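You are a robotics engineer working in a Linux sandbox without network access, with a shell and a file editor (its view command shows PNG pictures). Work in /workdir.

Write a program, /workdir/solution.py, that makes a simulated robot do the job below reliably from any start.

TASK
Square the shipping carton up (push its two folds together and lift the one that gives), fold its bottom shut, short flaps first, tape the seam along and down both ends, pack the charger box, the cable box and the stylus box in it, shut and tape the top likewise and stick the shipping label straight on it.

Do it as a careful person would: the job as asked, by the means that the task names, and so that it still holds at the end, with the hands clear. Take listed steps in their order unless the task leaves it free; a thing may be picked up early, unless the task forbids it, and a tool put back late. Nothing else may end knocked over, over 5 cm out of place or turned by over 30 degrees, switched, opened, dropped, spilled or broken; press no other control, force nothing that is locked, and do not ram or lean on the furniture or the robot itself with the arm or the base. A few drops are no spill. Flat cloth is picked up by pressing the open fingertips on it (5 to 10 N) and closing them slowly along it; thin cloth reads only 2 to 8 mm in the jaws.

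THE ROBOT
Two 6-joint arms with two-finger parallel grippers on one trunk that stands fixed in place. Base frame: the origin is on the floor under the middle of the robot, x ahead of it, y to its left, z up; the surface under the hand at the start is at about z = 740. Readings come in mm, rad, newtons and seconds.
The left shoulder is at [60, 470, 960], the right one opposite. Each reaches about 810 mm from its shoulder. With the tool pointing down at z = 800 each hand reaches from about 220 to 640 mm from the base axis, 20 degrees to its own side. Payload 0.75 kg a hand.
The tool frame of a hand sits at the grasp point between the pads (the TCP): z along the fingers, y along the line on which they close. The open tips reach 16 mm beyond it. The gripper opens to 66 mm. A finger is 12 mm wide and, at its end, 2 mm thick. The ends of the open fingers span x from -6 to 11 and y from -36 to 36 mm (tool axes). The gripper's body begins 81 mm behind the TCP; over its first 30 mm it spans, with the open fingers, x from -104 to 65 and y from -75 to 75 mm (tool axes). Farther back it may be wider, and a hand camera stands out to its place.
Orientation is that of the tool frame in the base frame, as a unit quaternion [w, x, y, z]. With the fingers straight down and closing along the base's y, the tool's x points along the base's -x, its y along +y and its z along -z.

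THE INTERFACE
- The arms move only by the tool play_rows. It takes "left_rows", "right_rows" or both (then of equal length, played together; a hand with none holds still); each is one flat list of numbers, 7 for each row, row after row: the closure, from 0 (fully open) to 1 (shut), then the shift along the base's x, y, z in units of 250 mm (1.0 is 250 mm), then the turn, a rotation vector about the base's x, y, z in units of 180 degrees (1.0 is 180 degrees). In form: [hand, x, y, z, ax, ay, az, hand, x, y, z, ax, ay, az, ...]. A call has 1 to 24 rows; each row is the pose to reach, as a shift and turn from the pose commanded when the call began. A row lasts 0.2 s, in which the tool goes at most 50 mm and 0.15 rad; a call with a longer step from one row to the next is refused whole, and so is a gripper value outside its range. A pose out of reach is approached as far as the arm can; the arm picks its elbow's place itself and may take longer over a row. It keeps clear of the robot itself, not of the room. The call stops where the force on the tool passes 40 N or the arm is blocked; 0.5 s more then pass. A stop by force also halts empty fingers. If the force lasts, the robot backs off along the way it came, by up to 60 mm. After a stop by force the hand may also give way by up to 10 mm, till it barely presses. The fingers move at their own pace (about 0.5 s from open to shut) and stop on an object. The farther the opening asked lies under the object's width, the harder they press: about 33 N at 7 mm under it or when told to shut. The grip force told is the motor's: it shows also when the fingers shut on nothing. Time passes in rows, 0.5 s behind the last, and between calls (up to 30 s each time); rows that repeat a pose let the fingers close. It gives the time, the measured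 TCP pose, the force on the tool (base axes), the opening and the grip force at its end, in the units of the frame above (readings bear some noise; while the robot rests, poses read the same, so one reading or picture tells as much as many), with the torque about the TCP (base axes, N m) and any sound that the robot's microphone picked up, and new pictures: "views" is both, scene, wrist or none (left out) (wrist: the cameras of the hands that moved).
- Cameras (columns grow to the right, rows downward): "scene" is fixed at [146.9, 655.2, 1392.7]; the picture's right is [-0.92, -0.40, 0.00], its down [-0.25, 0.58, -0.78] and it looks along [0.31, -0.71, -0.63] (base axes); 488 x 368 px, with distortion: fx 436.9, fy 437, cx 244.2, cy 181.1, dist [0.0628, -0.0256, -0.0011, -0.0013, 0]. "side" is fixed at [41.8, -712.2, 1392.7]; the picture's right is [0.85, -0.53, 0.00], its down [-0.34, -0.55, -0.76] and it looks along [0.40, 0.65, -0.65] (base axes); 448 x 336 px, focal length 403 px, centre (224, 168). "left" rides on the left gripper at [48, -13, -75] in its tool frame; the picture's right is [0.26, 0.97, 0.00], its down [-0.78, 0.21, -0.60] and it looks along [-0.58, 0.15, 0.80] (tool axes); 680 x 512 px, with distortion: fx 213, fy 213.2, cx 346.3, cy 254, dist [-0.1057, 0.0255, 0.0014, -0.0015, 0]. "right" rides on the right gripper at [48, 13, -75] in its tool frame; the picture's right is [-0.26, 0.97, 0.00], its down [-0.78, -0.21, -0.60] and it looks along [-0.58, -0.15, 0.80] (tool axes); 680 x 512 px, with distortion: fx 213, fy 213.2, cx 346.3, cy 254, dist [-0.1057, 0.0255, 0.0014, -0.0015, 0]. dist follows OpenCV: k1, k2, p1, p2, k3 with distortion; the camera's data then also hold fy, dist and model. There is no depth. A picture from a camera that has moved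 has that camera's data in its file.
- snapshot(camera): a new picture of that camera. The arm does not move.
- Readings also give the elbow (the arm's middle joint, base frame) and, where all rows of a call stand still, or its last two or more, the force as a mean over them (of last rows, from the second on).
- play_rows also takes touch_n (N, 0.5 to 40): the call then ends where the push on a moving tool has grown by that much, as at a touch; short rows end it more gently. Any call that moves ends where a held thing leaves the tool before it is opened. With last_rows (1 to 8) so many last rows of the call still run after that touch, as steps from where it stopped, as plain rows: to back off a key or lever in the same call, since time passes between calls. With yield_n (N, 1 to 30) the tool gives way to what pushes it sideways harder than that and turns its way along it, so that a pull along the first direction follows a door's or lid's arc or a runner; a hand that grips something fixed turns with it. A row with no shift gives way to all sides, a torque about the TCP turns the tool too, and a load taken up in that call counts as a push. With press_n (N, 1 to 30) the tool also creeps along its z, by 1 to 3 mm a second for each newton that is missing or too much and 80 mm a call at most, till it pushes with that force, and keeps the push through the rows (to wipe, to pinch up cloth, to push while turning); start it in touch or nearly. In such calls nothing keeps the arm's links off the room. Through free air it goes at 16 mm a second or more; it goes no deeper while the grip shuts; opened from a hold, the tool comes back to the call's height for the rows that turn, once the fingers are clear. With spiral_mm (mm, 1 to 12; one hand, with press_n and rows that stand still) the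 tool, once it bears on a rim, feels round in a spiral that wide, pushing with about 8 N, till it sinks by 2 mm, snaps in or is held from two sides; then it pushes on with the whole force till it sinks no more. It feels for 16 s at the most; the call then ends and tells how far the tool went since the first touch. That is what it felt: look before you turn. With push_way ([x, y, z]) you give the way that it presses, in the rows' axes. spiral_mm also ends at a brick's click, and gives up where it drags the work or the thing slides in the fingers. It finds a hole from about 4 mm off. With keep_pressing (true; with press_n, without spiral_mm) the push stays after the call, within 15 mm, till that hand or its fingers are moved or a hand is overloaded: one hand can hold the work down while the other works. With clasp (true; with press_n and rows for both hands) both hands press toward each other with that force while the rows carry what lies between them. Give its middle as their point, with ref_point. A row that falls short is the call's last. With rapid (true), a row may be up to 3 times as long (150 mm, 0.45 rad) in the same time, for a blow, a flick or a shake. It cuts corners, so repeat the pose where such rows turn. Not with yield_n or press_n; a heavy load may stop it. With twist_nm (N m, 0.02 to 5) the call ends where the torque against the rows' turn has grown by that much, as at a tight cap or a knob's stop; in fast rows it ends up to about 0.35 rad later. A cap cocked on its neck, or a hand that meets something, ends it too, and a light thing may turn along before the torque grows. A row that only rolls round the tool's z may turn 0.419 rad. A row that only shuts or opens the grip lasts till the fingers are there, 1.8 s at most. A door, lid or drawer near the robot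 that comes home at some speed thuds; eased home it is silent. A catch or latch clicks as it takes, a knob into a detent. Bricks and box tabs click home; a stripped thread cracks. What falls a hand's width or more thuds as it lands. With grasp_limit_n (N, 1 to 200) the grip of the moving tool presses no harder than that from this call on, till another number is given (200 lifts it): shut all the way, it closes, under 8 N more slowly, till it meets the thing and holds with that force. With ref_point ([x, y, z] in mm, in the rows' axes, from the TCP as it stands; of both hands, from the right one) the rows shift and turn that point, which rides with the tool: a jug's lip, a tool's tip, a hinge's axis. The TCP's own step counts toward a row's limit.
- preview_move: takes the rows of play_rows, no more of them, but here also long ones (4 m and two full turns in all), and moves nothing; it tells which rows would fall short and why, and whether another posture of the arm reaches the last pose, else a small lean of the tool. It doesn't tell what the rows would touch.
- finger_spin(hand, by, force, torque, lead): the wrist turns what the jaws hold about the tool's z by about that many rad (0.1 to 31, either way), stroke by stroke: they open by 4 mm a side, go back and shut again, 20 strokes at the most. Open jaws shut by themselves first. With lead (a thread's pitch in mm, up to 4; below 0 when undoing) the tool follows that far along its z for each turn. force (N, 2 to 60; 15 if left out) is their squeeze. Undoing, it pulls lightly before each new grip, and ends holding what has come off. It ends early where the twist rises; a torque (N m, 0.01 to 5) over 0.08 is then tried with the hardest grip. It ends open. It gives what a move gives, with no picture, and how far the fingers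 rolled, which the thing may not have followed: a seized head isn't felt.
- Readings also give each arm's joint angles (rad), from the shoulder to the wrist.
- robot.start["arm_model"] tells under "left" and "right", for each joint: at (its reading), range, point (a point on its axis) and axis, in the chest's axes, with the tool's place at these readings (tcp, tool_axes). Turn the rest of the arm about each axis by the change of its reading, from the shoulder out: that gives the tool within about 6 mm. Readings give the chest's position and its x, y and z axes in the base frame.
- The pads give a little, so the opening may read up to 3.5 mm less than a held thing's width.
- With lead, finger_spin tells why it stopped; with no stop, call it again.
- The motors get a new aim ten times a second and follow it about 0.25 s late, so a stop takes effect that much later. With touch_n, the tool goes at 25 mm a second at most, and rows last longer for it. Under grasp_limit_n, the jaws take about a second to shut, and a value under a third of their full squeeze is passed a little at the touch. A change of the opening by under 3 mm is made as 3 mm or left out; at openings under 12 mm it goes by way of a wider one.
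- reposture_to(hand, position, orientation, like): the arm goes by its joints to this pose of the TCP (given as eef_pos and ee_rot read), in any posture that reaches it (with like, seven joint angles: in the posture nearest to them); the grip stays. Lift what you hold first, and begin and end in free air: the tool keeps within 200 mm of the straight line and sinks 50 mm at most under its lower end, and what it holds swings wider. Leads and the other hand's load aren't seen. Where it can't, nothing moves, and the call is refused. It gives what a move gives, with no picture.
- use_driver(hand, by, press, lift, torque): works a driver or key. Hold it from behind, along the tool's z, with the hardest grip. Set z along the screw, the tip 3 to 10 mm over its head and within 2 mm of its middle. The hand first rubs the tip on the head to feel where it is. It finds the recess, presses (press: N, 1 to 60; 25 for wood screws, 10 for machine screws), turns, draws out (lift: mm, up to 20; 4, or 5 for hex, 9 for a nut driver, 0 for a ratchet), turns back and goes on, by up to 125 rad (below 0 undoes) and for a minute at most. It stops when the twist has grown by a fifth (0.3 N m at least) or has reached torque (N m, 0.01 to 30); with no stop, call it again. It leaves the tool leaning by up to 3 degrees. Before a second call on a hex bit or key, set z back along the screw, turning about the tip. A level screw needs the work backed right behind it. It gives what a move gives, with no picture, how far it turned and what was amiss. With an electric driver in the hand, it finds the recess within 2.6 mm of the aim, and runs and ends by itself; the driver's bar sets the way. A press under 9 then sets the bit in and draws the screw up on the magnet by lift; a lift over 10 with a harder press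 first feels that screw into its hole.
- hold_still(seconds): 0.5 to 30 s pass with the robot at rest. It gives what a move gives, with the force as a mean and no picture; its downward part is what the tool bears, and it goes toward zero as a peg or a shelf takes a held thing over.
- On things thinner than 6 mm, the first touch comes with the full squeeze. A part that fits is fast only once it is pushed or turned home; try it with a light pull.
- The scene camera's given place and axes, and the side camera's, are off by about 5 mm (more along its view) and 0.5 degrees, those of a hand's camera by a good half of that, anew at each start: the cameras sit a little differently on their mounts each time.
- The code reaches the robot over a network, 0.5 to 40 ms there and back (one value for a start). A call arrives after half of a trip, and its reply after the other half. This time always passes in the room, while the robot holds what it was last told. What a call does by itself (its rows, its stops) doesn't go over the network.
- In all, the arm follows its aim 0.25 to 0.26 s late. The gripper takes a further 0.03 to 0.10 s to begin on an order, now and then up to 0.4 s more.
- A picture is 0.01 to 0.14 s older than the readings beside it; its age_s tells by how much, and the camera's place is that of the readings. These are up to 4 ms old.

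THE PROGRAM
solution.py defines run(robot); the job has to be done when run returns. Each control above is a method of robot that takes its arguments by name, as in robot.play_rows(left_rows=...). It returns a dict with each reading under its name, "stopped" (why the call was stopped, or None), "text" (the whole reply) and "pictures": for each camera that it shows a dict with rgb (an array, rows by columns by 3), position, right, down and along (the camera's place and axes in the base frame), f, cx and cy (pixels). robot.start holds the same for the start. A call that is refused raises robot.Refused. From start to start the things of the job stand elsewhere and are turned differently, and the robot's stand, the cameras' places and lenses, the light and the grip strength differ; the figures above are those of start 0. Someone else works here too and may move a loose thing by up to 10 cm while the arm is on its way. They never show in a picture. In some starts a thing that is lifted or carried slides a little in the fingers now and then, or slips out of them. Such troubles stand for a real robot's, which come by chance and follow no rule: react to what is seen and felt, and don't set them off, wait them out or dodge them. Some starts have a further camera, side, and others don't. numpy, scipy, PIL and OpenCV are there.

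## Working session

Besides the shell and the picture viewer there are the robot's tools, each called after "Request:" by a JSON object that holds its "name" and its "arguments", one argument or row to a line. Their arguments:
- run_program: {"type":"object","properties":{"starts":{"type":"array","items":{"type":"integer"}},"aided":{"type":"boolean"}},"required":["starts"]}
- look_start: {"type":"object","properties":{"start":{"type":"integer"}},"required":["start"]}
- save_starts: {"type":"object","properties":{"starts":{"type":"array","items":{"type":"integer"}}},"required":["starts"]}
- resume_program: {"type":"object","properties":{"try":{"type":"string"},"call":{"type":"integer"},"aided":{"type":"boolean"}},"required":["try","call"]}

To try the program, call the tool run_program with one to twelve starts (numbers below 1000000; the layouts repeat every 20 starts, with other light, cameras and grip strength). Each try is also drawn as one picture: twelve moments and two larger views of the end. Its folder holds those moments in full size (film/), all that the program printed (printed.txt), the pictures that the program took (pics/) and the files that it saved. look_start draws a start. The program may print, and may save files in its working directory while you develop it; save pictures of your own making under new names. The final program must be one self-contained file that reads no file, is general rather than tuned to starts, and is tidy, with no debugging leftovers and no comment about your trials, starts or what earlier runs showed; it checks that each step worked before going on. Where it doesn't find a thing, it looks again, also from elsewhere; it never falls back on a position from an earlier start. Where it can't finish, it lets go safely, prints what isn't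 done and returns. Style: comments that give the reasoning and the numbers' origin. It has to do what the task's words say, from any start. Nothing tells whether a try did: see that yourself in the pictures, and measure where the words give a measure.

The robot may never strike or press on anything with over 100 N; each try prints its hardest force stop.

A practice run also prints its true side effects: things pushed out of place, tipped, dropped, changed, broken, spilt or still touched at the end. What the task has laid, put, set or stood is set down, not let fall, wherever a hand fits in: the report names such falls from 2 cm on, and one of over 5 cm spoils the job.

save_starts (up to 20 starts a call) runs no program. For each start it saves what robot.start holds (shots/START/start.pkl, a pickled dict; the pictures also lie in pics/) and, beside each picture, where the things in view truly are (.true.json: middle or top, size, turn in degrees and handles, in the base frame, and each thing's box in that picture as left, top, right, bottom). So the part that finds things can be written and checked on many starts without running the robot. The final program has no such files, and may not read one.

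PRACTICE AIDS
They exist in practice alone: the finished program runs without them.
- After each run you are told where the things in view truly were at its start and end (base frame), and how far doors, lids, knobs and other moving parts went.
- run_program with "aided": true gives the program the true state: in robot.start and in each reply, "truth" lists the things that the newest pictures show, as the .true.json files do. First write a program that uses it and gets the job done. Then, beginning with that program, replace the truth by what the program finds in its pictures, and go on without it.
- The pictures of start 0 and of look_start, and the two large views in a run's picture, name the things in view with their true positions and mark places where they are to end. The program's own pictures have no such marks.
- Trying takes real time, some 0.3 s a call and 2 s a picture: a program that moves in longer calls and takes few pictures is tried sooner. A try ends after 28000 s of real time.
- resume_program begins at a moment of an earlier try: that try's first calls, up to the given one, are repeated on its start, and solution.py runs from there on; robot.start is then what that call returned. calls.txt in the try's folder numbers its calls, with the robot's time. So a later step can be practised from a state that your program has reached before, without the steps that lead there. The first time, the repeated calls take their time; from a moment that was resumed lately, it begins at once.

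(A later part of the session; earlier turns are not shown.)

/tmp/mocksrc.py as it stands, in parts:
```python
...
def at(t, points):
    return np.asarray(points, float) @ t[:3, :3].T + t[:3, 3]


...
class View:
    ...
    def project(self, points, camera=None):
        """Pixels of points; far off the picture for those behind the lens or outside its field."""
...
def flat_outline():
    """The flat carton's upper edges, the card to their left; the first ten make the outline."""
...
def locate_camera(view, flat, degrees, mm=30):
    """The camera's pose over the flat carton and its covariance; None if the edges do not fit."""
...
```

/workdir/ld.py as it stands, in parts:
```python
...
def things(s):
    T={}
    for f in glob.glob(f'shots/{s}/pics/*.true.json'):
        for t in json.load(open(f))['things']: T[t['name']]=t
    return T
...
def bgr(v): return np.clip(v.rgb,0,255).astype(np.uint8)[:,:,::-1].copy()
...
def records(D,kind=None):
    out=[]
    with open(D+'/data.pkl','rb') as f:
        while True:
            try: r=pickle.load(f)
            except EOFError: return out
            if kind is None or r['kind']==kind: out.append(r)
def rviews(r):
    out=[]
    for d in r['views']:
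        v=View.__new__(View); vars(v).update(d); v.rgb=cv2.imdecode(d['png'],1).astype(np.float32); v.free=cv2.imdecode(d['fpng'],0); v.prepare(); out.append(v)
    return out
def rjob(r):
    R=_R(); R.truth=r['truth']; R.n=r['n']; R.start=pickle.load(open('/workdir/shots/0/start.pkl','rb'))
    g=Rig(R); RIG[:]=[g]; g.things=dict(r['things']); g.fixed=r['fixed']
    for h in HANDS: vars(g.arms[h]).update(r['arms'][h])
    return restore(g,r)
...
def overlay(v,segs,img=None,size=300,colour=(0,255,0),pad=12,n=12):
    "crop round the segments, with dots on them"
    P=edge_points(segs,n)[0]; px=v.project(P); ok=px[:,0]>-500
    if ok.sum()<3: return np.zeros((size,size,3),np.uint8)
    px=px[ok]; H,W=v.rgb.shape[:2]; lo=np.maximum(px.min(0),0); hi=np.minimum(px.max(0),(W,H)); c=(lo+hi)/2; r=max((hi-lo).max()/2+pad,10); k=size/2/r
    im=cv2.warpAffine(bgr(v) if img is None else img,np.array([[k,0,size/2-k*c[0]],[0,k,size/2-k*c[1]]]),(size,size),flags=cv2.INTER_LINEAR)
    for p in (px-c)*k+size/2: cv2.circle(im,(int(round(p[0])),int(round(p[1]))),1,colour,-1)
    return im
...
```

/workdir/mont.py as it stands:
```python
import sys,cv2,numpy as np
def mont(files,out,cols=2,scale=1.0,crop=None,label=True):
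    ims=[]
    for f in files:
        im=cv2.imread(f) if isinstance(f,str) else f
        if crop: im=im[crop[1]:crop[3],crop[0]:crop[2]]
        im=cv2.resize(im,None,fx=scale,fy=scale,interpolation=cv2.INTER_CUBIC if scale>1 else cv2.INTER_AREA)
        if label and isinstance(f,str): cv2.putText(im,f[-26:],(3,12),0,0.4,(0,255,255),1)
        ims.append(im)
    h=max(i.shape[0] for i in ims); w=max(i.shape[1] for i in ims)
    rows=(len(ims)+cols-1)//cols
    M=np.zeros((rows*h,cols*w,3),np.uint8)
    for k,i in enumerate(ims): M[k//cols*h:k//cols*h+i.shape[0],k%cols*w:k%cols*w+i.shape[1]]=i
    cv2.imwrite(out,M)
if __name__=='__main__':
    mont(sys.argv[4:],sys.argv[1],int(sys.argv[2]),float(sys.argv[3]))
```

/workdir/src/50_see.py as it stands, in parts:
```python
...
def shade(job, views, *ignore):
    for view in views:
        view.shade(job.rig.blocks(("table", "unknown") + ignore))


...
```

View /tmp/a.png

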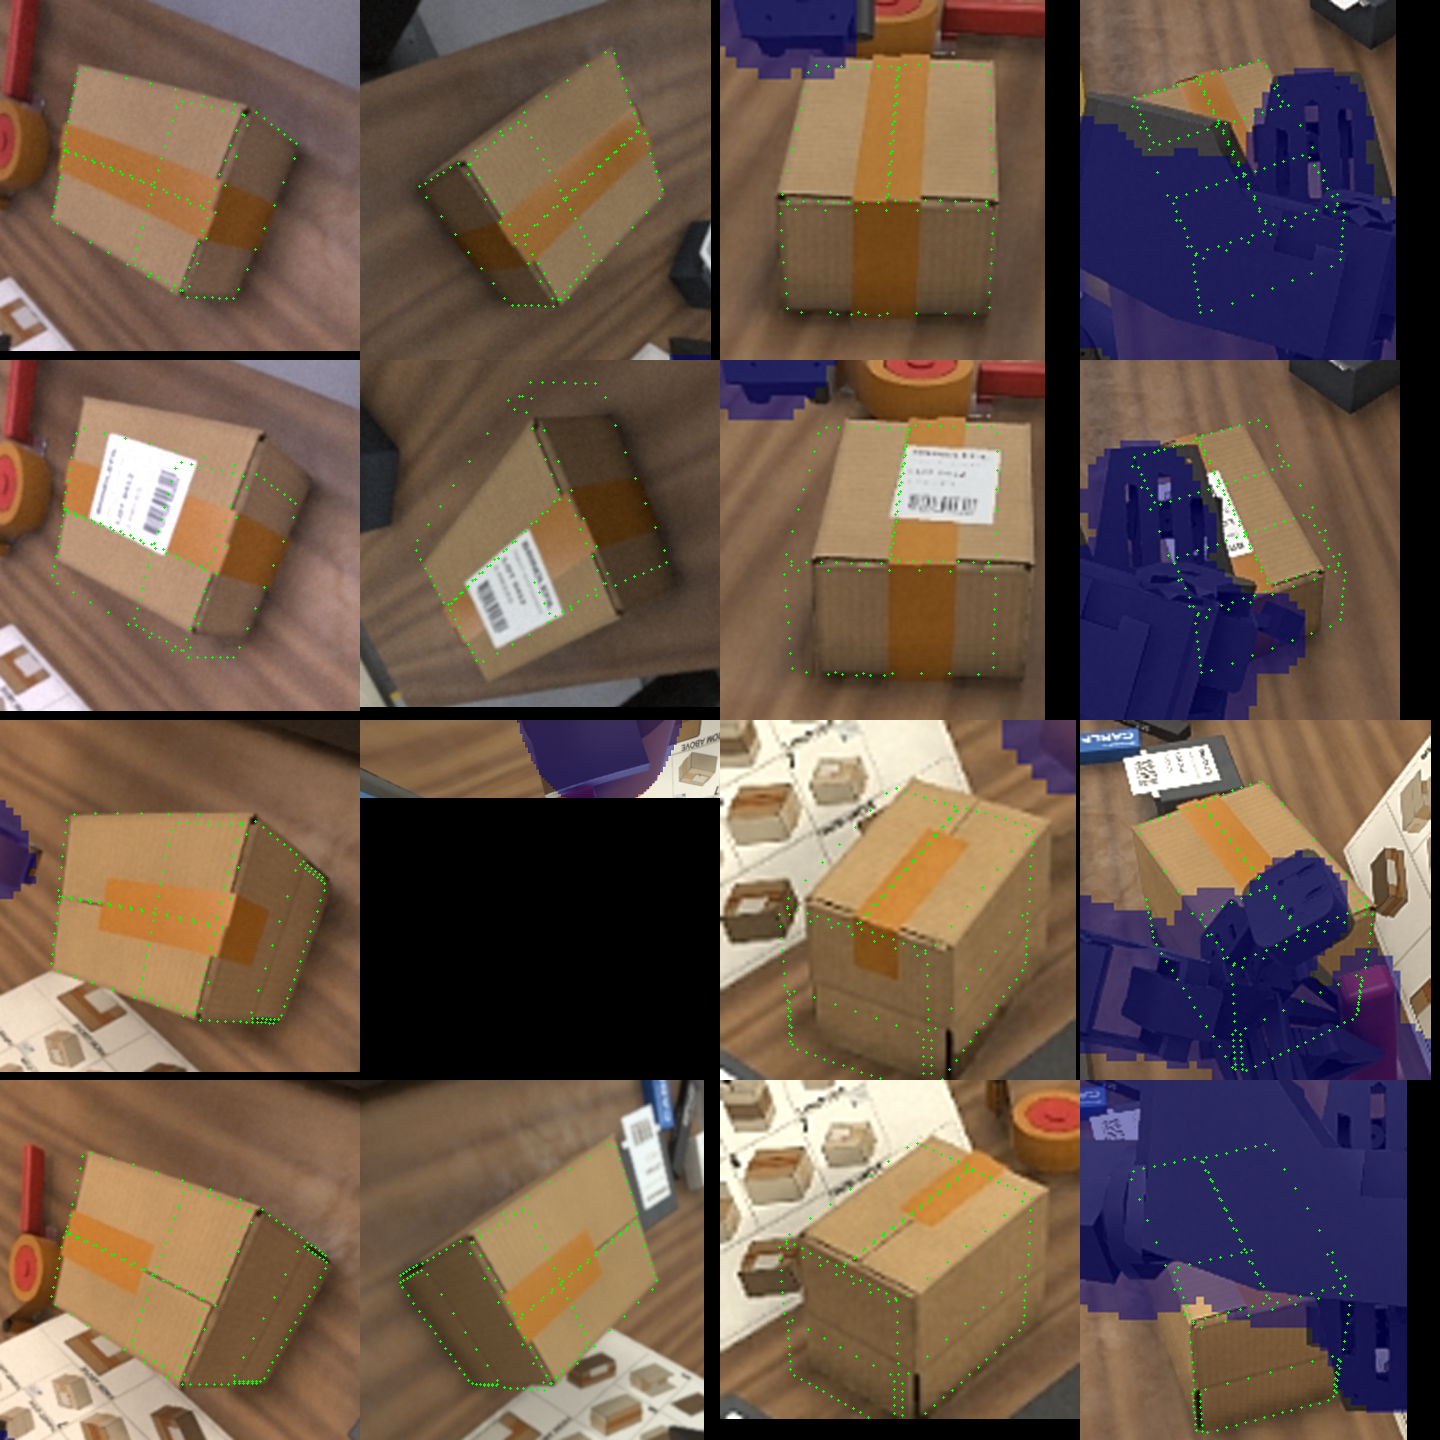

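```bash
cd /workdir && cat src/40_calibrate.py; head -20 runs/091_start31/out.txt | cut -c1-220
```

```text
# ---------------------------------------------------------------- calibration
# The flat carton is the pattern. Its frame: origin on the table under its middle, x toward the top
# flaps, y toward the left fold. It is 370 x 254 mm; the long flaps reach to 127, the short to 123.

def flat_outline():
    """The flat carton's upper edges, the card to their left; the first ten make the outline."""
    def top(x, y):
        return x, y, 12.5 if y < 35 else 11.5 - 0.03 * (y - 38)
    outline = [(127, -182, 127, 32), (123, 38, 123, 182), (53, -182, 127, -182), (123, 182, 53, 182)]
    slots = [(127, 32, 53, 32), (53, 38, 123, 38)]
    folds = [(-48, -185, 48, -185), (48, 185, -48, 185)]

    def mirrored(lines):
        return lines + [(-c, d, -a, b) for a, b, c, d in lines]
    return [(top(a, b), top(c, d)) for a, b, c, d in mirrored(outline) + folds + mirrored(slots)]


def card_image(view):
    """Card is brighter than the wood, and yellower."""
    return 2 * view.log[..., 1] - view.log[..., 0]


def slopes(view, image, blur):
    smooth = cv2.GaussianBlur(image, (0, 0), blur)
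    return np.dstack([cv2.Sobel(smooth, cv2.CV_32F, *d) / 8 * view.free for d in ((1, 0), (0, 1))])


def find_flat(view, x=(230, 600), y=(-480, -60), yaw=(-40, 50)):
    """The flat carton's pose that fits the view best, roughly."""
    slope = slopes(view, card_image(view), 3.5)
    points, tangents = edge_points(flat_outline()[:10], 5)
    spots = np.dstack(np.meshgrid(np.arange(*x, 8), np.arange(*y, 8), TABLE)[:3]).reshape(-1, 1, 3)
    best = (-np.inf, None)
    for angle in np.arange(*yaw, 3):
        turned = turn(EZ, angle)
        pixels, normals = view.across(spots + at(turned, points), at(turned, tangents))
        score = np.clip(-(view.sample(slope, pixels) * normals).sum(2), -0.01, 0.025).sum(1)
        best = max(best, (score.max(), pose(spots[score.argmax(), 0]) @ turned), key=lambda b: b[0])
    return best[1]


def locate_camera(view, flat, degrees, mm=30):
    """The camera's pose over the flat carton and its covariance; None if the edges do not fit."""
    points, tangents = edge_points(flat_outline(), 14)
    points, tangents = at(flat, points), tangents @ flat[:3, :3].T
    image = card_image(view)
    slope = slopes(view, image, 2.5)

    def score(d):
        pixels, normals = view.across(points[:140:2], tangents[:140:2], nudged(view.camera, d))
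        return np.clip(-(view.sample(slope, pixels) * normals).sum(1), 0, 0.03).sum()

    steps = np.radians(np.arange(-degrees, degrees + 0.1, 1.5))
    d = max((vec(0, 0, 0, *w) for w in itertools.product(steps, repeat=3)), key=score)
    for reach in (12, 10, 7, 5, 3, 2.5):
        pixels, normals, good, seen = view.edges(image, points, tangents, reach, nudged(view.camera, d))
        good[140:] &= reach <= 5
        if good.sum() < 40:
            return None

        def misfit(d):
            off = ((view.project(points, nudged(view.camera, d)) - pixels) * normals).sum(1)[good]
            # Stray edges count less than by their square; a shift of the camera by mm counts as one pixel.
            return np.r_[off / (1 + (3 * off / reach) ** 2) ** 0.25, d[:3] / mm]

        fit = optimize.least_squares(misfit, d, x_scale=[1] * 3 + [0.005] * 3)
        d = fit.x
    if (np.abs(fit.fun) < 0.65).sum() < 0.65 * seen.sum():
        return None
    return inv(flat) @ nudged(view.camera, d), np.linalg.inv(fit.jac.T @ fit.jac)


# How large each error may be, from the task sheet: joints (rad), foot, camera place (mm) and axes.
ERROR_SIZE = np.r_[np.radians([0.5, 0.5, 0.5, 3, 3, 3]), 4, 4, 4, 2.5, 2.5, 2.5, np.radians([0.3] * 3)]


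def adjust(rig, sightings, flat):
    """Fit the arms' errors and the carton's pose to the sightings; gives that pose and their misfits."""
    noise = np.diag(np.r_[[0.7] * 3, [0.002] * 3] ** 2)
    weights = [np.linalg.inv(np.linalg.cholesky(spread + noise)) for _, _, spread in sightings]

    def misfit(x):
        errors = dict(zip(HANDS, x[3:].reshape(2, -1) * ERROR_SIZE))
        return np.concatenate([weight @ offset(placed_camera(view, rig.arms[view.name], errors[view.name]),
                                               flat_pose(*x[:3]) @ seen)
                               for (view, seen, _), weight in zip(sightings, weights)] + [x[3:]])

    start = np.concatenate([flat[:2, 3], [yaw_of(flat)]] + [rig.arms[hand].error / ERROR_SIZE for hand in HANDS])
    fit = optimize.least_squares(misfit, start, loss="soft_l1", f_scale=2.5)
    for hand, error in zip(HANDS, fit.x[3:].reshape(2, -1) * ERROR_SIZE):
        rig.arms[hand].error = error
    return flat_pose(*fit.x[:3]), np.linalg.norm(fit.fun[:6 * len(sightings)].reshape(-1, 6), axis=1)


def park(rig, hand):
    """High up on the hand's own side, out of the other's way."""
    rig.travel(hand, vec(0.35, -0.35, 1.75, 0, 1.65, 0.35))


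def calibrate(rig):
    """Look at the flat carton from many postures. Gives its pose and the views."""
    views, sightings, flat = [], [], None
    rig.travel("right", aim((330, -270, 1090), (0.1, 0, -1), EY))
    park(rig, "left")
    for hand in ("right", "left"):
        arm = rig.arms[hand]
        if flat is None:
            flat = find_flat(look(rig, hand))
        choice = viewpoints(rig, hand, flat[:3, 3], (220, 420), (0, 60), 1500)
        visited, count = [], 0
        while count < 7 and len(visited) < 14 and choice:
            # Postures that differ most tell the joints' errors apart best.
            q = max(choice, key=lambda q: min((np.linalg.norm((q - v) * (2, 2, 2, 1, 1, 0.5)) for v in visited),
                                              default=-np.abs(q - arm.q).sum()))
            visited.append(q)
            rig.travel(hand, q)
            views.append(look(rig, hand))
            sighting = locate_camera(views[-1], flat, 3 if count >= 2 else 9)
            if sighting is not None:
                count += 1
                sightings.append((views[-1],) + sighting)
                flat, misfits = adjust(rig, sightings, flat)
        park(rig, hand)
    print(len(views), np.round(misfits, 1))
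    for name in rig.fixed:
        views.append(look(rig, name))
        sighting = locate_camera(views[-1], flat, 1.5, 2)
        print('   fixed',name,None if sighting is None else offset(rig.fixed[name],flat @ sighting[0])*(1,1,1,57,57,57))
        if sighting is not None:
            views[-1].camera = rig.fixed[name] = flat @ sighting[0]
    for view in views[:-len(rig.fixed)]:
        view.camera = placed_camera(view, rig.arms[view.name])
    return flat, views
== 0 finding the things
15 [4.  2.1 2.5 4.8 3.4 1.9 8.1 3.2 3.3 4.8 2.2 2.6 6.2 4.3]
   fixed scene None
   fixed side [-1.1  1.5  1.   0.2  0.1 -0. ]
   label share 0.34
   label share 0.43
   gun share 0.45
   stylus box share 0.28
   cable box share 0.52
   charger box share 0.58
#95 survey front 174 left 393 err -7 5 -0.5 | err -8 3 1.3 | err -8 -3 0.2 | err 6 -5 0.0 | err 4 4 -2.6 | err 7 -1 0.2
   cpu 20 t 208 saved at 95
== 1 squaring the carton
site [ 385. -212.] flat [ 307.7 -311.6] 11.519111403676659 place [ 320. -330.] 0.0 2.2994141620655455
   carry left stylus box (-30, -1) 0 merits -4 12 [320. 300.]
   stylus box share 0.84
#99 sight_box err 7 5 -0.8 (160, 32, 22)
   stylus box share 0.65
#104 sight_box err 10 5 -0.4 (160, 32, 22)
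   carry left charger box (0, -1) 0 merits 15 16 [380. 340.]
```

```bash
cd /workdir && cat src/20_motion.py
```

```text
# ----------------------------------------------------------------------- arms
# The readings come from the motors. What truly holds differs from them by a fixed offset in each
# joint and a shift of the arm's foot, and the hand's camera sits a little off its place. All poses
# in the task's steps are true ones; Arm converts.

ROW_UNITS = vec(250, 250, 250, np.pi, np.pi, np.pi)
STICTION = vec(3, 10, 7.5, 4, 4, 3) / 1000       # rad that each joint trails its command, measured
SAG = vec(0, 67, 15, 85, 85, 0) / 1e6            # rad for each mm of lever, measured
NO_LOAD = np.zeros((0, 4))


class Arm:
    def __init__(self, hand):
        self.hand = hand
        self.error = np.zeros(15)     # joint offsets (6), shift of the foot (3), camera mount (6)
        self.friction = STICTION
        self.opening = 66.0
        self.load = NO_LOAD           # balls round what the hand holds, in the tool frame

    def read(self, reply):
        w, x, y, z = reply[self.hand + "_ee_rot"]
        self.reading = pose(reply[self.hand + "_eef_pos"], Rotation.from_quat([x, y, z, w]).as_matrix())
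        self.joints = np.array(reply[self.hand + "_joint angles"])[[0, 1, 3, 4, 5, 6]]
        self.force = np.array(reply[self.hand + "_force"])
        self.width = reply[self.hand + "_opening"]

    def forget(self):
        """At the start and after a stop the rows count from the command that holds the arm where it is."""
        self.q, self.way = self.joints, np.zeros(6)
        self.sent = self.command(self.q)

    def true(self, q, error=None):
        error = self.error if error is None else error
        return moved(forward(self.hand, q + error[:6]), error[6:9])

    @property
    def tool(self):
        """Where the tool truly is."""
        return self.true(self.joints) @ inv(forward(self.hand, self.joints)) @ self.reading

    @property
    def goal(self):
        """Where the tool was last told to be."""
        return self.true(self.q)

    def solve(self, tool, flip):
        return inverse(self.hand, moved(tool, -self.error[6:9]), flip) - self.error[:6]

    def trace(self, poses, q):
        """Joint angles along the poses, going on from q; angles run on past their limits."""
        path = []
        for tool in poses:
            both = [self.solve(tool, flip) for flip in (False, True)]
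            both = [q + wrap(b - q, 2 * np.pi) for b in both]
            q = min(both, key=lambda b: np.abs(b - q).sum())
            path.append(q)

    def command(self, q, blocked=False, trim=0):
        """The pose to ask for so that the joints, which trail and sag, come to q; blocked ones do not turn."""
        if not blocked:
            self.way = np.clip(self.way + (q - self.q) / 0.002, -1, 1)
        self.q = q
        # Sag and the shoulder's friction grow with the lever (mm) of the weight beyond each joint.
        tool, axes, points = chain(self.hand, q)
        middles = np.tile((points[3] + tool[:3, 3]) / 2, (6, 1))
        middles[1] = 0.35 * points[2] + 0.4 * points[3] + 0.25 * tool[:3, 3]
        lever = (np.cross(middles - points, -EZ) * axes).sum(1)
        self.friction = STICTION + vec(0, 23e-6, 0, 0, 0, 0) * np.abs(lever)
        return forward(self.hand, q + self.way * self.friction - SAG * lever + trim)

    def balls(self, q, opening=None):
        """Balls (x, y, z, radius) that cover the arm, its hand and its load."""
        half = (self.opening if opening is None else opening) / 2
        tool, _, points = chain(self.hand, q + self.error[:6])
        fingers = [(x, s * (half + y), z, r) for s in (-1, 1) for x, y, z, r in FINGER]
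        local = np.vstack([fingers, BODY, (48, 13 * SIDE[self.hand], -80, 21), self.load])
        links = [points[3] + s * (points[2] - points[3]) for s in np.linspace(0, 1, 7)] + [(points[1] + points[2]) / 2]
        centres = np.vstack([at(tool, local[:, :3]), links]) + self.error[6:9]
        return np.c_[centres, np.r_[local[:, 3], 40, 40, 42, 42, 42, 45, 55, 55]]


# The gripper as balls in the tool frame, from the task sheet and from the hands' views of each other.
FINGER = [(2, 1, 12, 4), (3, 3, 0, 7), (5, 7, -18, 12), (8, 12, -42, 20), (6, 14, -68, 22)]
BODY = [(-5, y, -100, 26) for y in (-56, -28, 0, 28, 56)] + [
    (-55, 0, -108, 28), (-82, 0, -108, 27), (0, 0, -135, 40), (0, 0, -170, 40)]


def block(frame, size, centre=(0, 0, 0)):
    """An obstacle: the inverse of its pose and half its size."""
    return inv(frame @ pose(centre)), np.asarray(size, float) / 2


def clearance(balls, blocks, others=None):
    """The least gap between the balls and the blocks or the other balls."""
    frames, halves = np.array([b[0] for b in blocks]), np.array([b[1] for b in blocks])
    out = np.abs(balls[:, :3] @ frames[:, :3, :3].transpose(0, 2, 1) + frames[:, None, :3, 3]) - halves[:, None]
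    gaps = np.linalg.norm(np.maximum(out, 0), axis=2) + np.minimum(out.max(2), 0) - balls[:, 3]
    if others is None:
        return gaps.min()
    apart = np.linalg.norm(balls[:, None, :3] - others[:, :3], axis=2) - balls[:, 3:] - others[:, 3]
    return min(gaps.min(), apart.min())


def slack(path):
    """How far the joints stay from their limits, in rad."""
    return min((path - LIMITS[:, 0]).min(), (LIMITS[:, 1] - path).min())


def densify(waypoints, mm, rad):
    """Straight lines through the waypoints ({hand: poses}) in steps that all hands take together."""
    lists = list(waypoints.values())
    out = [[] for _ in lists]
    for i in range(1, len(lists[0])):
        steps = int(max(max(np.divide(gap(w[i - 1], w[i]), (mm, rad))) for w in lists)) + 1
        for rows, w in zip(out, lists):
            rows += [blend(w[i - 1], w[i], (k + 1) / steps) for k in range(steps)]
    return dict(zip(waypoints, out))


def between(a, b, rad):
    steps = int(np.abs((b - a) * (2, 2, 1.5, 1, 1, 0.7)).max() / rad) + 1
    return [a + (b - a) * (k + 1) / steps for k in range(steps)]


def find_way(start, goal, free):
    """Joint waypoints from start to goal by two random trees that grow together (RRT-Connect)."""
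    def open_line(a, b):
        return all(free(q) for q in between(a, b, 0.05))

    if open_line(start, goal):
        return [start, goal]
    random = np.random.default_rng(0)
    trees = [[[start]], [[goal]]]
    for round_ in range(1500):
        spread = vec(0.4, 0.5, 0.5, 0.6, 0.6, 0.6) * (0.5 + round_ / 150)
        target = start + (goal - start) * random.uniform(-0.1, 1.1) + random.normal(size=6) * spread
        target = np.clip(target, LIMITS[:, 0] + 0.1, LIMITS[:, 1] - 0.1)
        ends = []
        for tree in trees[::1 if round_ % 2 else -1]:
            branch = min(tree, key=lambda b: np.abs(b[-1] - target).sum())
            reached = list(itertools.takewhile(free, between(branch[-1], target, 0.05)))
            if not reached:
                break
            tree.append(branch + [reached[-1]])
            ends.append(reached[-1])
            target = reached[-1]
        if len(ends) == 2 and np.allclose(*ends):
            way = trees[0][-1] + trees[1][-1][-2::-1]
            way = [start] + [q for a, b in zip(way, way[1:]) for q in between(a, b, 0.3)]
            short = [0]
            while short[-1] < len(way) - 1:
                short.append(next((k for k in range(len(way) - 1, short[-1] + 1, -1)
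                                   if open_line(way[short[-1]], way[k])), short[-1] + 1))
            return [way[k] for k in short]
    raise Failed("no free way for the arm")


class Rig:
    """Both arms, and the things that they have to keep clear of."""

    def __init__(self, robot):
        self.robot = robot
        self.arms = {hand: Arm(hand) for hand in HANDS}
        self.fixed = {name: View(picture).camera for name, picture in robot.start["pictures"].items() if name not in HANDS}
        self.take(robot.start)
        for arm in self.arms.values():
            arm.forget()
        # The robot's platform has its top at z = 833 and its front at x = 175.
        self.things = {"table": [block(shift(400, 0, TABLE - 100), (3000, 3000, 200))],
                       "robot": [block(shift(0, 0, 815), (350, 1240, 40))]
                       + [block(pose(shoulder(h)), (190, 190, 200), (0, 0, -60)) for h in HANDS]}

    def take(self, reply):
        self.reply = reply
        for arm in self.arms.values():
            arm.read(reply)

    def other(self, hand):
        return self.arms[HANDS[hand == "left"]]

    def blocks(self, ignore=()):
        return [b for name, group in self.things.items() if name not in ignore for b in group]

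    def room(self, hand, q, ignore=(), opening=None):
        """The gap between this arm at q and all else."""
        arm, other = self.arms[hand], self.other(hand)
        room = clearance(arm.balls(q, opening)[:-2], self.blocks(ignore), None if "arm" in ignore else other.balls(other.q))
        if room < 30:
            # The robot keeps clear of its own body by its readings, errors and all.
            as_read = arm.balls(q - arm.error[:6], opening)[:-2] - np.r_[arm.error[6:9], 0]
            room = min(room, clearance(as_read, self.things["robot"]))
        return room

    def play(self, paths, rest=0, blocked=False, **options):
        """Run joint paths of equal length. False if the robot stopped on the way."""
        return self.send({hand: [self.arms[hand].command(q, blocked) for q in paths[hand]] for hand in paths}, rest, **options)

    def send(self, commands, rest=0, **options):
        arms = [self.arms[hand] for hand in commands]
        rows = densify({arm.hand: [arm.sent] + commands[arm.hand] for arm in arms}, 48, 0.145)
        rows = {hand: poses + poses[-1:] * rest for hand, poses in rows.items()}
        for first in range(0, len(rows[arms[0].hand]), 24):
            part = {a.hand + "_rows": [float(x) for t in rows[a.hand][first:first + 24]
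                                       for x in (1 - a.opening / 66, *offset(a.sent, t) / ROW_UNITS)] for a in arms}
            self.take(self.robot.play_rows(**part, **options))
            if self.reply["stopped"]:
                for arm in self.arms.values():
                    arm.forget()
                return False
            if "out of reach" in self.reply["text"]:
                # The call has ended at a pose that is not told; a move to where it is makes it known.
                for arm in arms:
                    arm.forget()
                    with contextlib.suppress(self.robot.Refused):
                        self.reposture(arm.hand, arm.joints)
                return False
            for arm in arms:
                arm.sent = rows[arm.hand][first:first + 24][-1]
        return True

    def line(self, waypoints, speed=100, rest=0, **options):
        """Straight lines through true poses ({hand: pose or poses}), at about this speed in mm/s."""
        waypoints = {hand: [self.arms[hand].goal] + list(np.reshape(w, (-1, 4, 4))) for hand, w in waypoints.items()}
        paths = {hand: self.arms[hand].trace(poses, self.arms[hand].q)
                 for hand, poses in densify(waypoints, speed / 5, min(speed / 1200, 0.12)).items()}
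        if min(slack(path) for path in paths.values()) < -0.01:
            raise Failed("a move lies out of the arm's reach")
        return self.play(paths, rest, **options)

    def settle(self, *hands, within=1.5, tries=3):
        """Take out what the joints still lack; only for hands that touch nothing."""
        for _ in range(tries):
            commands = {}
            for arm in (a for a in map(self.arms.get, hands) if gap(a.tool, a.goal)[0] > within):
                # Friction swallows small reversals, so a joint that went too far backs off and comes the same way again.
                q, lack = arm.q, arm.q - arm.trace([arm.tool], arm.q)[0]
                again = (np.abs(lack) > 0.001) & (lack * arm.way < np.abs(lack))
                back = arm.command(q - np.where(arm.way < 0, -0.005, 0.005) * again, trim=lack)
                commands[arm.hand] = [back] * 3 + [arm.command(q, trim=lack)]
            if not commands or not self.send(commands):
                return
            # Rows are relative, so counting from the plain command keeps the correction for later moves.
            for arm in map(self.arms.get, commands):
                arm.sent = arm.command(arm.q)

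    def insist(self, *hands):
        """Ask once more for what soft joints under load have not given."""
        arms = [self.arms[hand] for hand in hands]
        self.move({a.hand: moved(a.goal, np.clip(a.goal[:3, 3] - a.tool[:3, 3], -18, 18)) for a in arms}, 60)

    def grip(self, openings, rest=0, **options):
        for hand, opening in openings.items():
            self.arms[hand].opening = opening
        return self.play({hand: [self.arms[hand].q] for hand in openings}, rest, **options)

    def rate(self, hand, poses, ignore=(), opening=None, enough=15):
        """The better wrist posture for a run of poses: (merit, first joint angles, least gap)."""
        arm = self.arms[hand]
        poses = [poses[0]] + densify({hand: poses}, 25, 0.15)[hand]
        best = (-np.inf, None, -np.inf)
        for flip in (False, True):
            path = arm.trace(poses, arm.solve(poses[0], flip))
            spare = slack(path)
            if spare < 0.03 or np.abs(path[:, 4]).min() < 0.12:
                continue
            gap_ = min(self.room(hand, q, ignore, opening) for q in path)
            # A straight wrist swings round fast, so it costs merit, as do joints near their ends.
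            swing = np.abs(np.diff(path[:, 3])).max(initial=0)
            merit = (min(gap_, enough) + 30 * min(spare, 0.25) - 60 * max(swing - 0.25, 0)
                     - 0.5 * np.abs(path[0] - arm.q).sum() - 2 * max(np.abs(path[:, 3]).max() - 1.6, 0))
            best = max(best, (merit, path[0], gap_), key=lambda b: b[0])
        return best

    def best(self, hand, runs, ignore=(), opening=None, enough=15):
        """Of several runs of poses the best one's number, its first joint angles and its least gap."""
        rated = [self.rate(hand, run, ignore, opening, enough) for run in runs]
        k = max(range(len(runs)), key=lambda k: rated[k][0])
        return k, rated[k][1], rated[k][2]

    def approach(self, hand, runs, ignore=(), least=0, opening=None):
        """Go to where the best of the runs begins; gives its number."""
        k, q, gap_ = self.best(hand, runs, ignore, opening)
        print("   approach", hand, k, "of", len(runs), "gap %.0f" % gap_, q)
        if gap_ < least:
            raise Failed("the %s hand has no room" % hand)
        self.travel(hand, q)
        self.settle(hand)
        return k

    def move(self, waypoints, speed=100, rest=0, **options):
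        """A line that nothing should stop."""
        if not self.line(waypoints, speed, rest, **options):
            raise Failed("a move was stopped (%s)" % (self.reply["stopped"] or "out of reach"))

    def travel(self, hand, goal, ignore=(), margin=30):
        """Go to joint angles, or to a pose, round all that is known to stand in the way."""
        arm = self.arms[hand]
        if np.ndim(goal) == 2:
            goal = self.rate(hand, [goal], ignore)[1]
            if goal is None:
                raise Failed("a place lies out of the arm's reach")
        if np.abs(goal - arm.q).max() < 0.01:
            return
        ends = [(arm.true(q), self.room(hand, q, ignore)) for q in (arm.q, goal)]

        def free(q):
            # The margin narrows toward an end that is itself close to something.
            tool = arm.true(q)
            need = min(margin, *(gap_ - 2 + 0.15 * gap(tool, end)[0] for end, gap_ in ends))
            return self.room(hand, q, ignore) >= need

        way = find_way(arm.q, goal, free)
        path = [q for a, b in zip(way, way[1:]) for q in between(a, b, 0.11)]
        # Poses do not tell the wrist which way to bend on from straight; there it goes by its joints.
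        straight = ndimage.binary_dilation([abs(q[4]) < 0.15 for q in path])
        for by_joints, run in itertools.groupby(zip(straight, path), key=lambda s: s[0]):
            run = [q for _, q in run]
            if not (all(self.reposture(hand, q) for q in run[::-6][::-1]) if by_joints else self.play({hand: run})):
                raise Failed("the %s arm did not get through" % hand)

    def reposture(self, hand, q):
        arm, tool = self.arms[hand], forward(hand, q)
        x, y, z, w = Rotation.from_matrix(tool[:3, :3]).as_quat()
        self.take(self.robot.reposture_to(hand=hand, position=tool[:3, 3].tolist(), orientation=[w, x, y, z],
                                          like=np.insert(q, 2, 0).tolist()))
        for stopped in self.arms.values() if self.reply["stopped"] else [arm]:
            stopped.forget()
        arm.sent = arm.reading
        return not self.reply["stopped"]
```

```bash
cd /workdir && grep -H "fixed" runs/0[78][0-9]*/out.txt runs/09*/out.txt | sed 's/runs\///; s/\/out.txt//' | awk '{print}' | grep -c . ; grep -H "fixed.*None" runs/0[78][0-9]*/out.txt runs/09*/out.txt; grep -h "fixed scene" runs/0[78][0-9]*/out.txt runs/09*/out.txt | sort -u | head -40
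cat > /tmp/f1.py <<'E'
import sys; sys.path.insert(0,'/workdir')
from ld import *
D='runs/091_start31'
r=records(D,'survey')[0]; V=rviews(r); job=rjob(r)
print([v.name for v in V])
r2=records(D,'sight_flat')[0]; print(r2['n'])
v=[v for v in V if v.name=='scene'][0]
flat=r2['job']['flat']
im=bgr(v); im[v.free==0]=im[v.free==0]//2+np.uint8([60,0,0])
a=overlay(v,[at(flat,s) for s in flat_outline()],im,700,pad=40)
cv2.imwrite('/tmp/a.png',a)
print(locate_camera(v,flat,1.5,2))
E
python3 /tmp/f1.py
```

```text
100
runs/078_start1/out.txt:   fixed scene None
runs/078_start1/out.txt:   fixed side None
runs/078_start10/out.txt:   fixed scene None
runs/078_start6/out.txt:   fixed scene None
runs/078_start8/out.txt:   fixed side None
runs/087_start1/out.txt:   fixed side None
runs/091_start31/out.txt:   fixed scene None
   fixed scene None
   fixed scene [  5.3   3.9 -14.7   0.   -0.7   0.1]
   fixed scene [  9.2   7.3 -12.5  -0.2  -0.4   0.1]
   fixed scene [ 0.1  9.4 -1.  -0.3  0.2 -0.7]
   fixed scene [ 0.2  4.2 -0.9 -0.2  0.3 -0.4]
   fixed scene [ 0.2  8.  -0.4 -0.3  0.2 -0.7]
   fixed scene [ 0.2 -0.3 -0.1  0.4  0.  -0.1]
   fixed scene [ 0.2 -0.7 -0.1  0.4  0.  -0.1]
   fixed scene [ 0.2 -0.9 -0.   0.4 -0.  -0.1]
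   fixed scene [ 0.4  2.7 -8.5 -0.  -0.1  0.3]
   fixed scene [ 0.5  0.5  0.8  0.4 -0.2 -0.7]
   fixed scene [ 0.5 -0.6  0.  -0.3  0.3  0.1]
   fixed scene [ 0.6 -0.7  0.  -0.3  0.2  0.1]
   fixed scene [ 0.7  0.5  0.9  0.3 -0.2 -0.7]
   fixed scene [ 0.7 -2.3  0.7  0.7 -1.4 -1.1]
   fixed scene [ 0.8  0.6  0.9  0.3 -0.2 -0.7]
   fixed scene [ 1.1  3.5  0.2 -0.5 -0.5 -0.3]
   fixed scene [ 1.1 19.  -7.3 -0.6 -0.2  0.1]
   fixed scene [ 1.2  5.  -1.5 -0.1  0.2 -0.6]
   fixed scene [ 1.2 11.7 -1.3 -0.5 -0.3  0.3]
   fixed scene [ 1.3  4.5 -3.  -0.1 -0.3 -0.2]
   fixed scene [ 1.4 11.1 -1.1 -0.5 -0.3  0.3]
   fixed scene [ 1.7  1.8 -1.8  0.1 -0.1  0.7]
   fixed scene [ 1.7 18.8 -7.3 -0.6 -0.1  0.1]
   fixed scene [ 2.   8.9 -2.4 -0.3 -0.3  0.4]
   fixed scene [ 2.   9.  -2.4 -0.3 -0.3  0.4]
   fixed scene [ 2.1  9.2 -2.5 -0.3 -0.3  0.4]
   fixed scene [ 3.   2.  -0.2  0.2 -0.2  0.6]
   fixed scene [ 3.3 14.7 -6.3 -0.5 -0.   0.3]
   fixed scene [ 3.6 -4.2 -3.  -0.1 -0.  -0.9]
   fixed scene [ 3.7  1.4 -8.1  0.2 -0.1  0.7]
   fixed scene [ 3.7 -4.4 -3.  -0.1 -0.  -0.9]
   fixed scene [ 3.8 -4.5 -3.1 -0.1 -0.  -1. ]
   fixed scene [ 3.9  6.6 -9.6 -0.2 -0.7  0.1]
   fixed scene [ 6.9 -6.7 -3.9 -0.1  0.1 -1. ]
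   fixed scene [ 7.9 -4.6 -7.3 -0.2  0.  -1.1]
   fixed scene [-0.1  0.6 -0.1  0.6  0.1 -0. ]
   fixed scene [-0.3 -0.8 -0.2 -0.1  0.3 -0.1]
   fixed scene [-0.7  3.1  0.1 -0.   0.3 -0.5]
   fixed scene [-1.  -3.6 -2.4 -0.5  0.3  0.3]
['right', 'right', 'right', 'right', 'right', 'right', 'right', 'right', 'left', 'left', 'left', 'left', 'left', 'left', 'left', 'left', 'scene', 'side', 'right', 'right', 'right', 'left', 'left', 'left', 'scene', 'side', 'right', 'right', 'right', 'left', 'left', 'left', 'scene', 'side']
138
None
```

View /tmp/a.png

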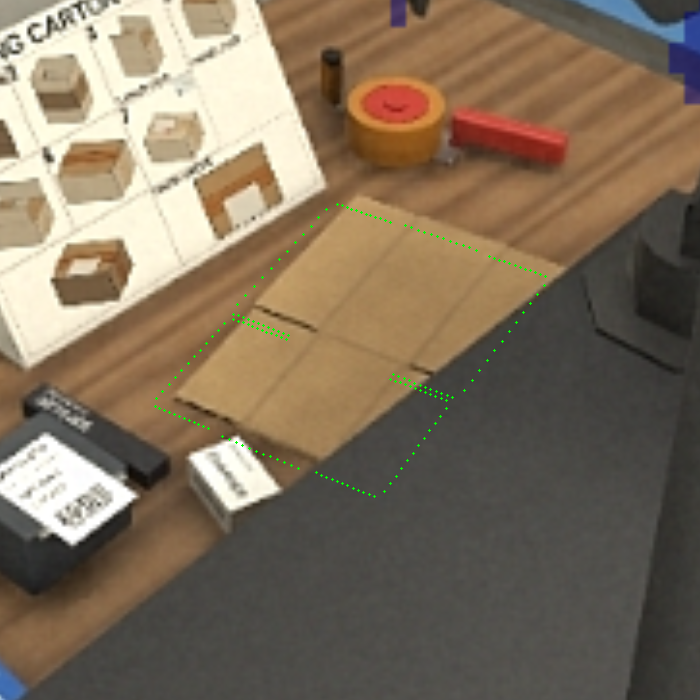

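```bash
cd /workdir && sed -n 1,49p src/50_see.py; sed -n 94,210p src/50_see.py
cat > /tmp/f2.py <<'E'
import sys; sys.path.insert(0,'/workdir')
from ld import *
for D in sorted(glob.glob('runs/078*')+glob.glob('runs/087*')+glob.glob('runs/091*')):
    R=records(D,'survey')
    if not R: continue
    r=R[0]; V=rviews(r); job=rjob(r); R2=records(D,'sight_flat')
    if not R2: continue
    flat=R2[0]['job']['flat']; o=D[5:]
    for name in ('scene','side'):
        vs=[v for v in V if v.name==name]
        if not vs: continue
        v=vs[0]; v.camera=v.told
        for sh in (0,1):
            if sh: v.shade(job.rig.things['robot'])
            s=locate_camera(v,flat,1.5,2)
            if s is None: o+=' | None'
            else:
                P=at(flat,[(0,0,120),(0,0,10)]); d=(v.project(P,flat@s[0])-v.project(P)); o+=' | %s'%(d.round(1).ravel())
    print(o)
E
python3 /tmp/f2.py
```

```text
# ---------------------------------------------------------- finding the things

CELL = 3.0                                  # mm to a pixel of the plan views
# Mixtures of the tones that show the things' edges.
WHITER, BLUER, REDDER, CARD = (0.7, 0.5, 0), (0, 1, 0), (0, 0, -1.5), (1, 0.5, 1.67)
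WHOLE_TABLE = (100, 960, -900, 620)


def plan_view(views, colour, height, region):
    """How much each place at this height has the colour, from -1 to 1, by all views; 0 where none sees it."""
    x, y = np.meshgrid(np.arange(*region[:2], CELL), np.arange(*region[2:], CELL))
    points = np.dstack([x, y, np.full(x.shape, TABLE + height)])
    total, weights = 0, 1e-5
    for view in views:
        pixels, sight = view.project(points), view.camera[:3, 3] - points
        # Near and steep views count most.
        weight = view.sees(pixels, points) * np.maximum(sight[..., 2], 0) / (sight ** 2).sum(2)
        total, weights = total + weight * (2 * view.like(colour, pixels) - 1), weights + weight
    return np.float32(total / weights)


def oblong(length, width, x0=0, y0=0):
    """A shape tells how far each point lies outside it."""
    return lambda x, y: np.maximum(np.abs(x - x0) - length / 2, np.abs(y - y0) - width / 2)


def match(views, colour, height, region, shape, size, yaws, ground=None):
    """The poses at which a shape of this colour, with a rim of another colour or of the ground's, fits best."""
    plan = plan_view(views, colour, height, region)
    rest = plan_view(views, ground, height, region) if ground else -plan
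    x, y = np.meshgrid(*[CELL * np.arange(-(size // CELL), size // CELL + 1)] * 2)
    scores = []
    for yaw in np.radians(yaws):
        out = shape(np.cos(yaw) * x + np.sin(yaw) * y, np.cos(yaw) * y - np.sin(yaw) * x)
        scores.append(sum(cv2.filter2D(image, -1, np.float32(part / part.sum() / 2), borderType=cv2.BORDER_CONSTANT)
                          for image, part in ((plan, out < 0), (rest, (out > 0) & (out < 15)))))
    best, which = np.max(scores, 0), np.argmax(scores, 0)
    peaks = np.argwhere((best == ndimage.maximum_filter(best, 25)) & (best > max(best.max() - 0.25, 0.1)))
    return [flat_pose(region[0] + CELL * i, region[2] + CELL * j, yaws[which[j, i]], TABLE + height)
            for j, i in sorted(peaks, key=lambda p: -best[tuple(p)])[:3]]


def surest(fits):
    """Of (thing, share) pairs the one with the greatest share."""
    return max(fits, key=lambda fit: fit[1], default=(None, 0))



def loop(corners):
    return list(zip(corners, np.roll(corners, -1, 0)))


def silhouette(size, eye):
    """The edges round a box at the origin as seen from the eye, the box to their left."""
    edges = set()
    for k, s in itertools.product(range(3), (-1, 1)):
        if s * eye[k] > size[k] / 2:
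            face = [tuple(np.roll((s, u, s * v), k)) for u, v in ((1, 1), (-1, 1), (-1, -1), (1, -1))]
            edges |= set(zip(face, face[1:] + face[:1]))
    return [np.multiply(edge, size) / 2 for edge in sorted(edges) if edge[::-1] not in edges]


def around(frame, reach):
    return frame[0, 3] - reach, frame[0, 3] + reach, frame[1, 3] - reach, frame[1, 3] + reach


def shade(job, views, *ignore):
    for view in views:
        view.shade(job.rig.blocks(("table", "unknown") + ignore))


def find_table(job, views):
    """The table's front and left edges: up to them the wood outweighs all else."""
    x0, _, y0, _ = WHOLE_TABLE
    wood = plan_view(views, "brown", 0, WHOLE_TABLE) - 0.1

    def cells(start, a, b):
        return slice(int((a - start) / CELL), int((b - start) / CELL))

    job.front = 450 - CELL * np.argmax(np.cumsum(wood[cells(y0, -600, 200), cells(x0, x0, 450)].mean(0)[::-1]))
    job.left_edge = CELL * np.argmax(np.cumsum(wood[cells(y0, 0, 620), cells(x0, job.front, job.front + 450)].mean(1)))


def spot_leaflet(job, views):
    """Its white face rises from the wood along a 420 mm line, and leans back by 20 degrees."""
    face = [(0, -210, 0), (96, -210, 265), (96, 210, 265), (0, 210, 0)]
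    feet = match(views, "white", 0, (job.front + 250, 960, -700, 300),
                 lambda x, y: oblong(24, 420, 12)(x, y) + 99 * (x > 24), 240, range(-40, 41, 2))
    for foot in feet[:1]:
        job.put_leaflet(fit_lying(views, WHITER, foot, lambda eye: loop(face), (15, 8, 4))[0] @ shift(96, 0, 0) @ turn(EZ, 90))
    return bool(feet)


def label_edges(eye):
    return loop([(u * LABEL[0] / 2, v * LABEL[1] / 2, 0) for u, v in ((1, 1), (-1, 1), (-1, -1), (1, -1))])


def spot_label(job, views, region):
    """A white oblong on the feeder, which is 75 mm high, dark, and lies under all of it but one end."""
    shade(job, views, "label", "feeder")
    label, share = surest(fit_lying(views, WHITER, frame, label_edges)
                          for frame in match(views, "white", 75, region, oblong(*LABEL), 90, range(-90, 90, 4)))
    print('   label share %.2f' % share)
    if share < 0.35:
        return False
    dark = plan_view(views, "black", 75, around(label, 120))
    ends = [at(label, [(s * 70, y, 0) for y in range(-45, 46, 10)])[:, :2] - label[:2, 3] for s in (1, -1)]
    ahead, back = (dark[tuple(((end + 120) / CELL).astype(int).T[::-1])].mean() for end in ends)
    job.put_label(label @ turn(EZ, 180 * (back > ahead)))
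    return True


def spot_gun(job, views, region):
    """The lying gun, by its red handle and hub. The orange roll tells which way it points and which side is up:
    after a fall its plate may be on top, and then covers the hub and half of the roll."""
    middle = vec(-90.5, -17.5, 0)

    def circle(radius, angles, z):
        return [(38 + radius * np.cos(a), 10 + radius * np.sin(a), z) for a in np.radians(angles)]

    def fit(bar, yaw, up):
        frame = moved(bar, (4 * up - 18) * EZ) @ turn(EZ, yaw) @ turn(EX, 90 - 90 * up) @ pose(-middle)
        hub = loop(circle(37, range(0, 360, 20), 26)) * (up > 0)
        frame, share = surest(fit_lying(views, REDDER, frame @ shift(along, 0, 0), lambda eye: hub + [
            edge + middle for edge in silhouette((125, 21, 28), eye - middle)]) for along in (0, -12, 12))
        ring = at(frame, circle(46, range(0, 360, 15) if up > 0 else range(30, 151, 10), 26 * up))
        orange = [view.like("orange", pixels)[view.sees(pixels, ring)] for view in views for pixels in [view.project(ring)]]
        return frame, share * min(np.concatenate(orange).sum() / (sum(map(len, orange)) + 2) / 0.5, 1)

    shade(job, views, "gun")
    gun, share = surest(fit(bar, yaw, up) for bar in match(views, "red", 43, region, oblong(125, 23), 80, range(0, 180, 4))
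                        for yaw in (0, 180) for up in (1, -1))
    print('   gun share %.2f' % share)
    if share > 0.35:
        job.put_gun(gun)
    return share > 0.35


BOX_COLOURS = {"stylus box": "black", "cable box": "blue", "charger box": "white"}


def spot_box(job, views, region, box, sizes):
    """The box on the table in this region, lying in one of the ways that the sizes tell."""
    def fits(size):
        for frame in match(views, BOX_COLOURS[box.name], size[2], region, oblong(*size[:2]), size[0] / 2 + 24,
                           range(0, 180, 4), "brown"):
            frame, share = fit_lying(views, BLUER, moved(frame, -size[2] / 2 * EZ), lambda eye: silhouette(size, eye))
            yield (frame, size), share

    shade(job, views, box.name)
    found, share = surest(fit for size in sizes for fit in fits(size))
    print('   %s share %.2f' % (box.name, share))
    if share < 0.25:
        return False
    frame, box.size = found
    job.put(box, frame if box.frame is None or frame[:3, 0] @ box.frame[:3, 0] > 0 else frame @ turn(EZ, 180))
    return True
087_start1 | [-0.1 -2.1  0.1 -2.1] | [-0.4 -1.8  0.  -1.8] | [-8.  -7.1 -7.9 -7.1] | [-2.1 -3.1 -2.  -3.1]
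087_start2 | [ 1.2 -0.1  0.9  0.3] | [ 1.2 -0.1  0.9  0.3] | [ 1.5 -0.7  2.3 -0.6] | [ 1.5 -0.7  2.3 -0.6]
087_start3 | [-2.6 -0.6 -2.3 -0.5] | [-2.6 -0.6 -2.3 -0.5] | [-2.8 -1.9 -2.7 -2. ] | [-2.8 -1.9 -2.7 -2. ]
087_start4 | [0.7 0.6 0.3 0.8] | [0.7 0.6 0.3 0.8] | [2.3 0.  2.3 0. ] | [2.3 0.  2.3 0. ]
087_start5 | [-5.3  1.6 -4.9  1.7] | [-5.3  1.6 -4.9  1.7] | [-0.7 -6.9 -0.4 -6.9] | [-0.7 -6.9 -0.4 -6.9]
087_start6 | [3.6 1.4 3.4 1.4] | [3.6 1.4 3.4 1.4] | [ 0.5 -1.8  0.3 -1.7] | [ 0.5 -1.8  0.3 -1.7]
087_start7 | [-5.3  1.9 -5.6  2.2] | [-5.3  1.9 -5.6  2.2] | [ 3.1 -2.   2.9 -1.9] | [ 3.1 -2.   2.9 -1.9]
087_start8 | [-4.2 -2.6 -4.  -2.6] | [-4.2 -2.6 -4.  -2.6] | [-3.5 -1.  -3.4 -1. ] | [-3.5 -1.  -3.4 -1. ]
091_start25 | [-2.3 -1.7 -0.9 -1.7] | [-2.3 -1.7 -0.9 -1.7] | [-0.  -3.9  0.3 -3.9] | [-0.  -3.9  0.3 -3.9]
091_start27 | [3.8 3.8 3.5 3.9] | [3.7 3.8 3.4 4. ] | [3.1 1.2 3.  1.2] | [3.1 1.2 3.  1.2]
091_start28 | [ 1.3 -1.8  1.4 -2. ] | [ 1.3 -1.8  1.4 -2. ] | [-1.9  0.2 -1.8  0.2] | [-1.9  0.2 -1.8  0.2]
091_start31 | None | None | [1.7 2.1 1.7 2.1] | [1.6 2.1 1.7 2.1]
091_start33 | [-0.4 -2.  -0.3 -1.9] | [-0.4 -2.  -0.3 -1.9] | [-0.6  1.4 -0.6  1.4] | [-0.6  1.4 -0.6  1.4]
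```

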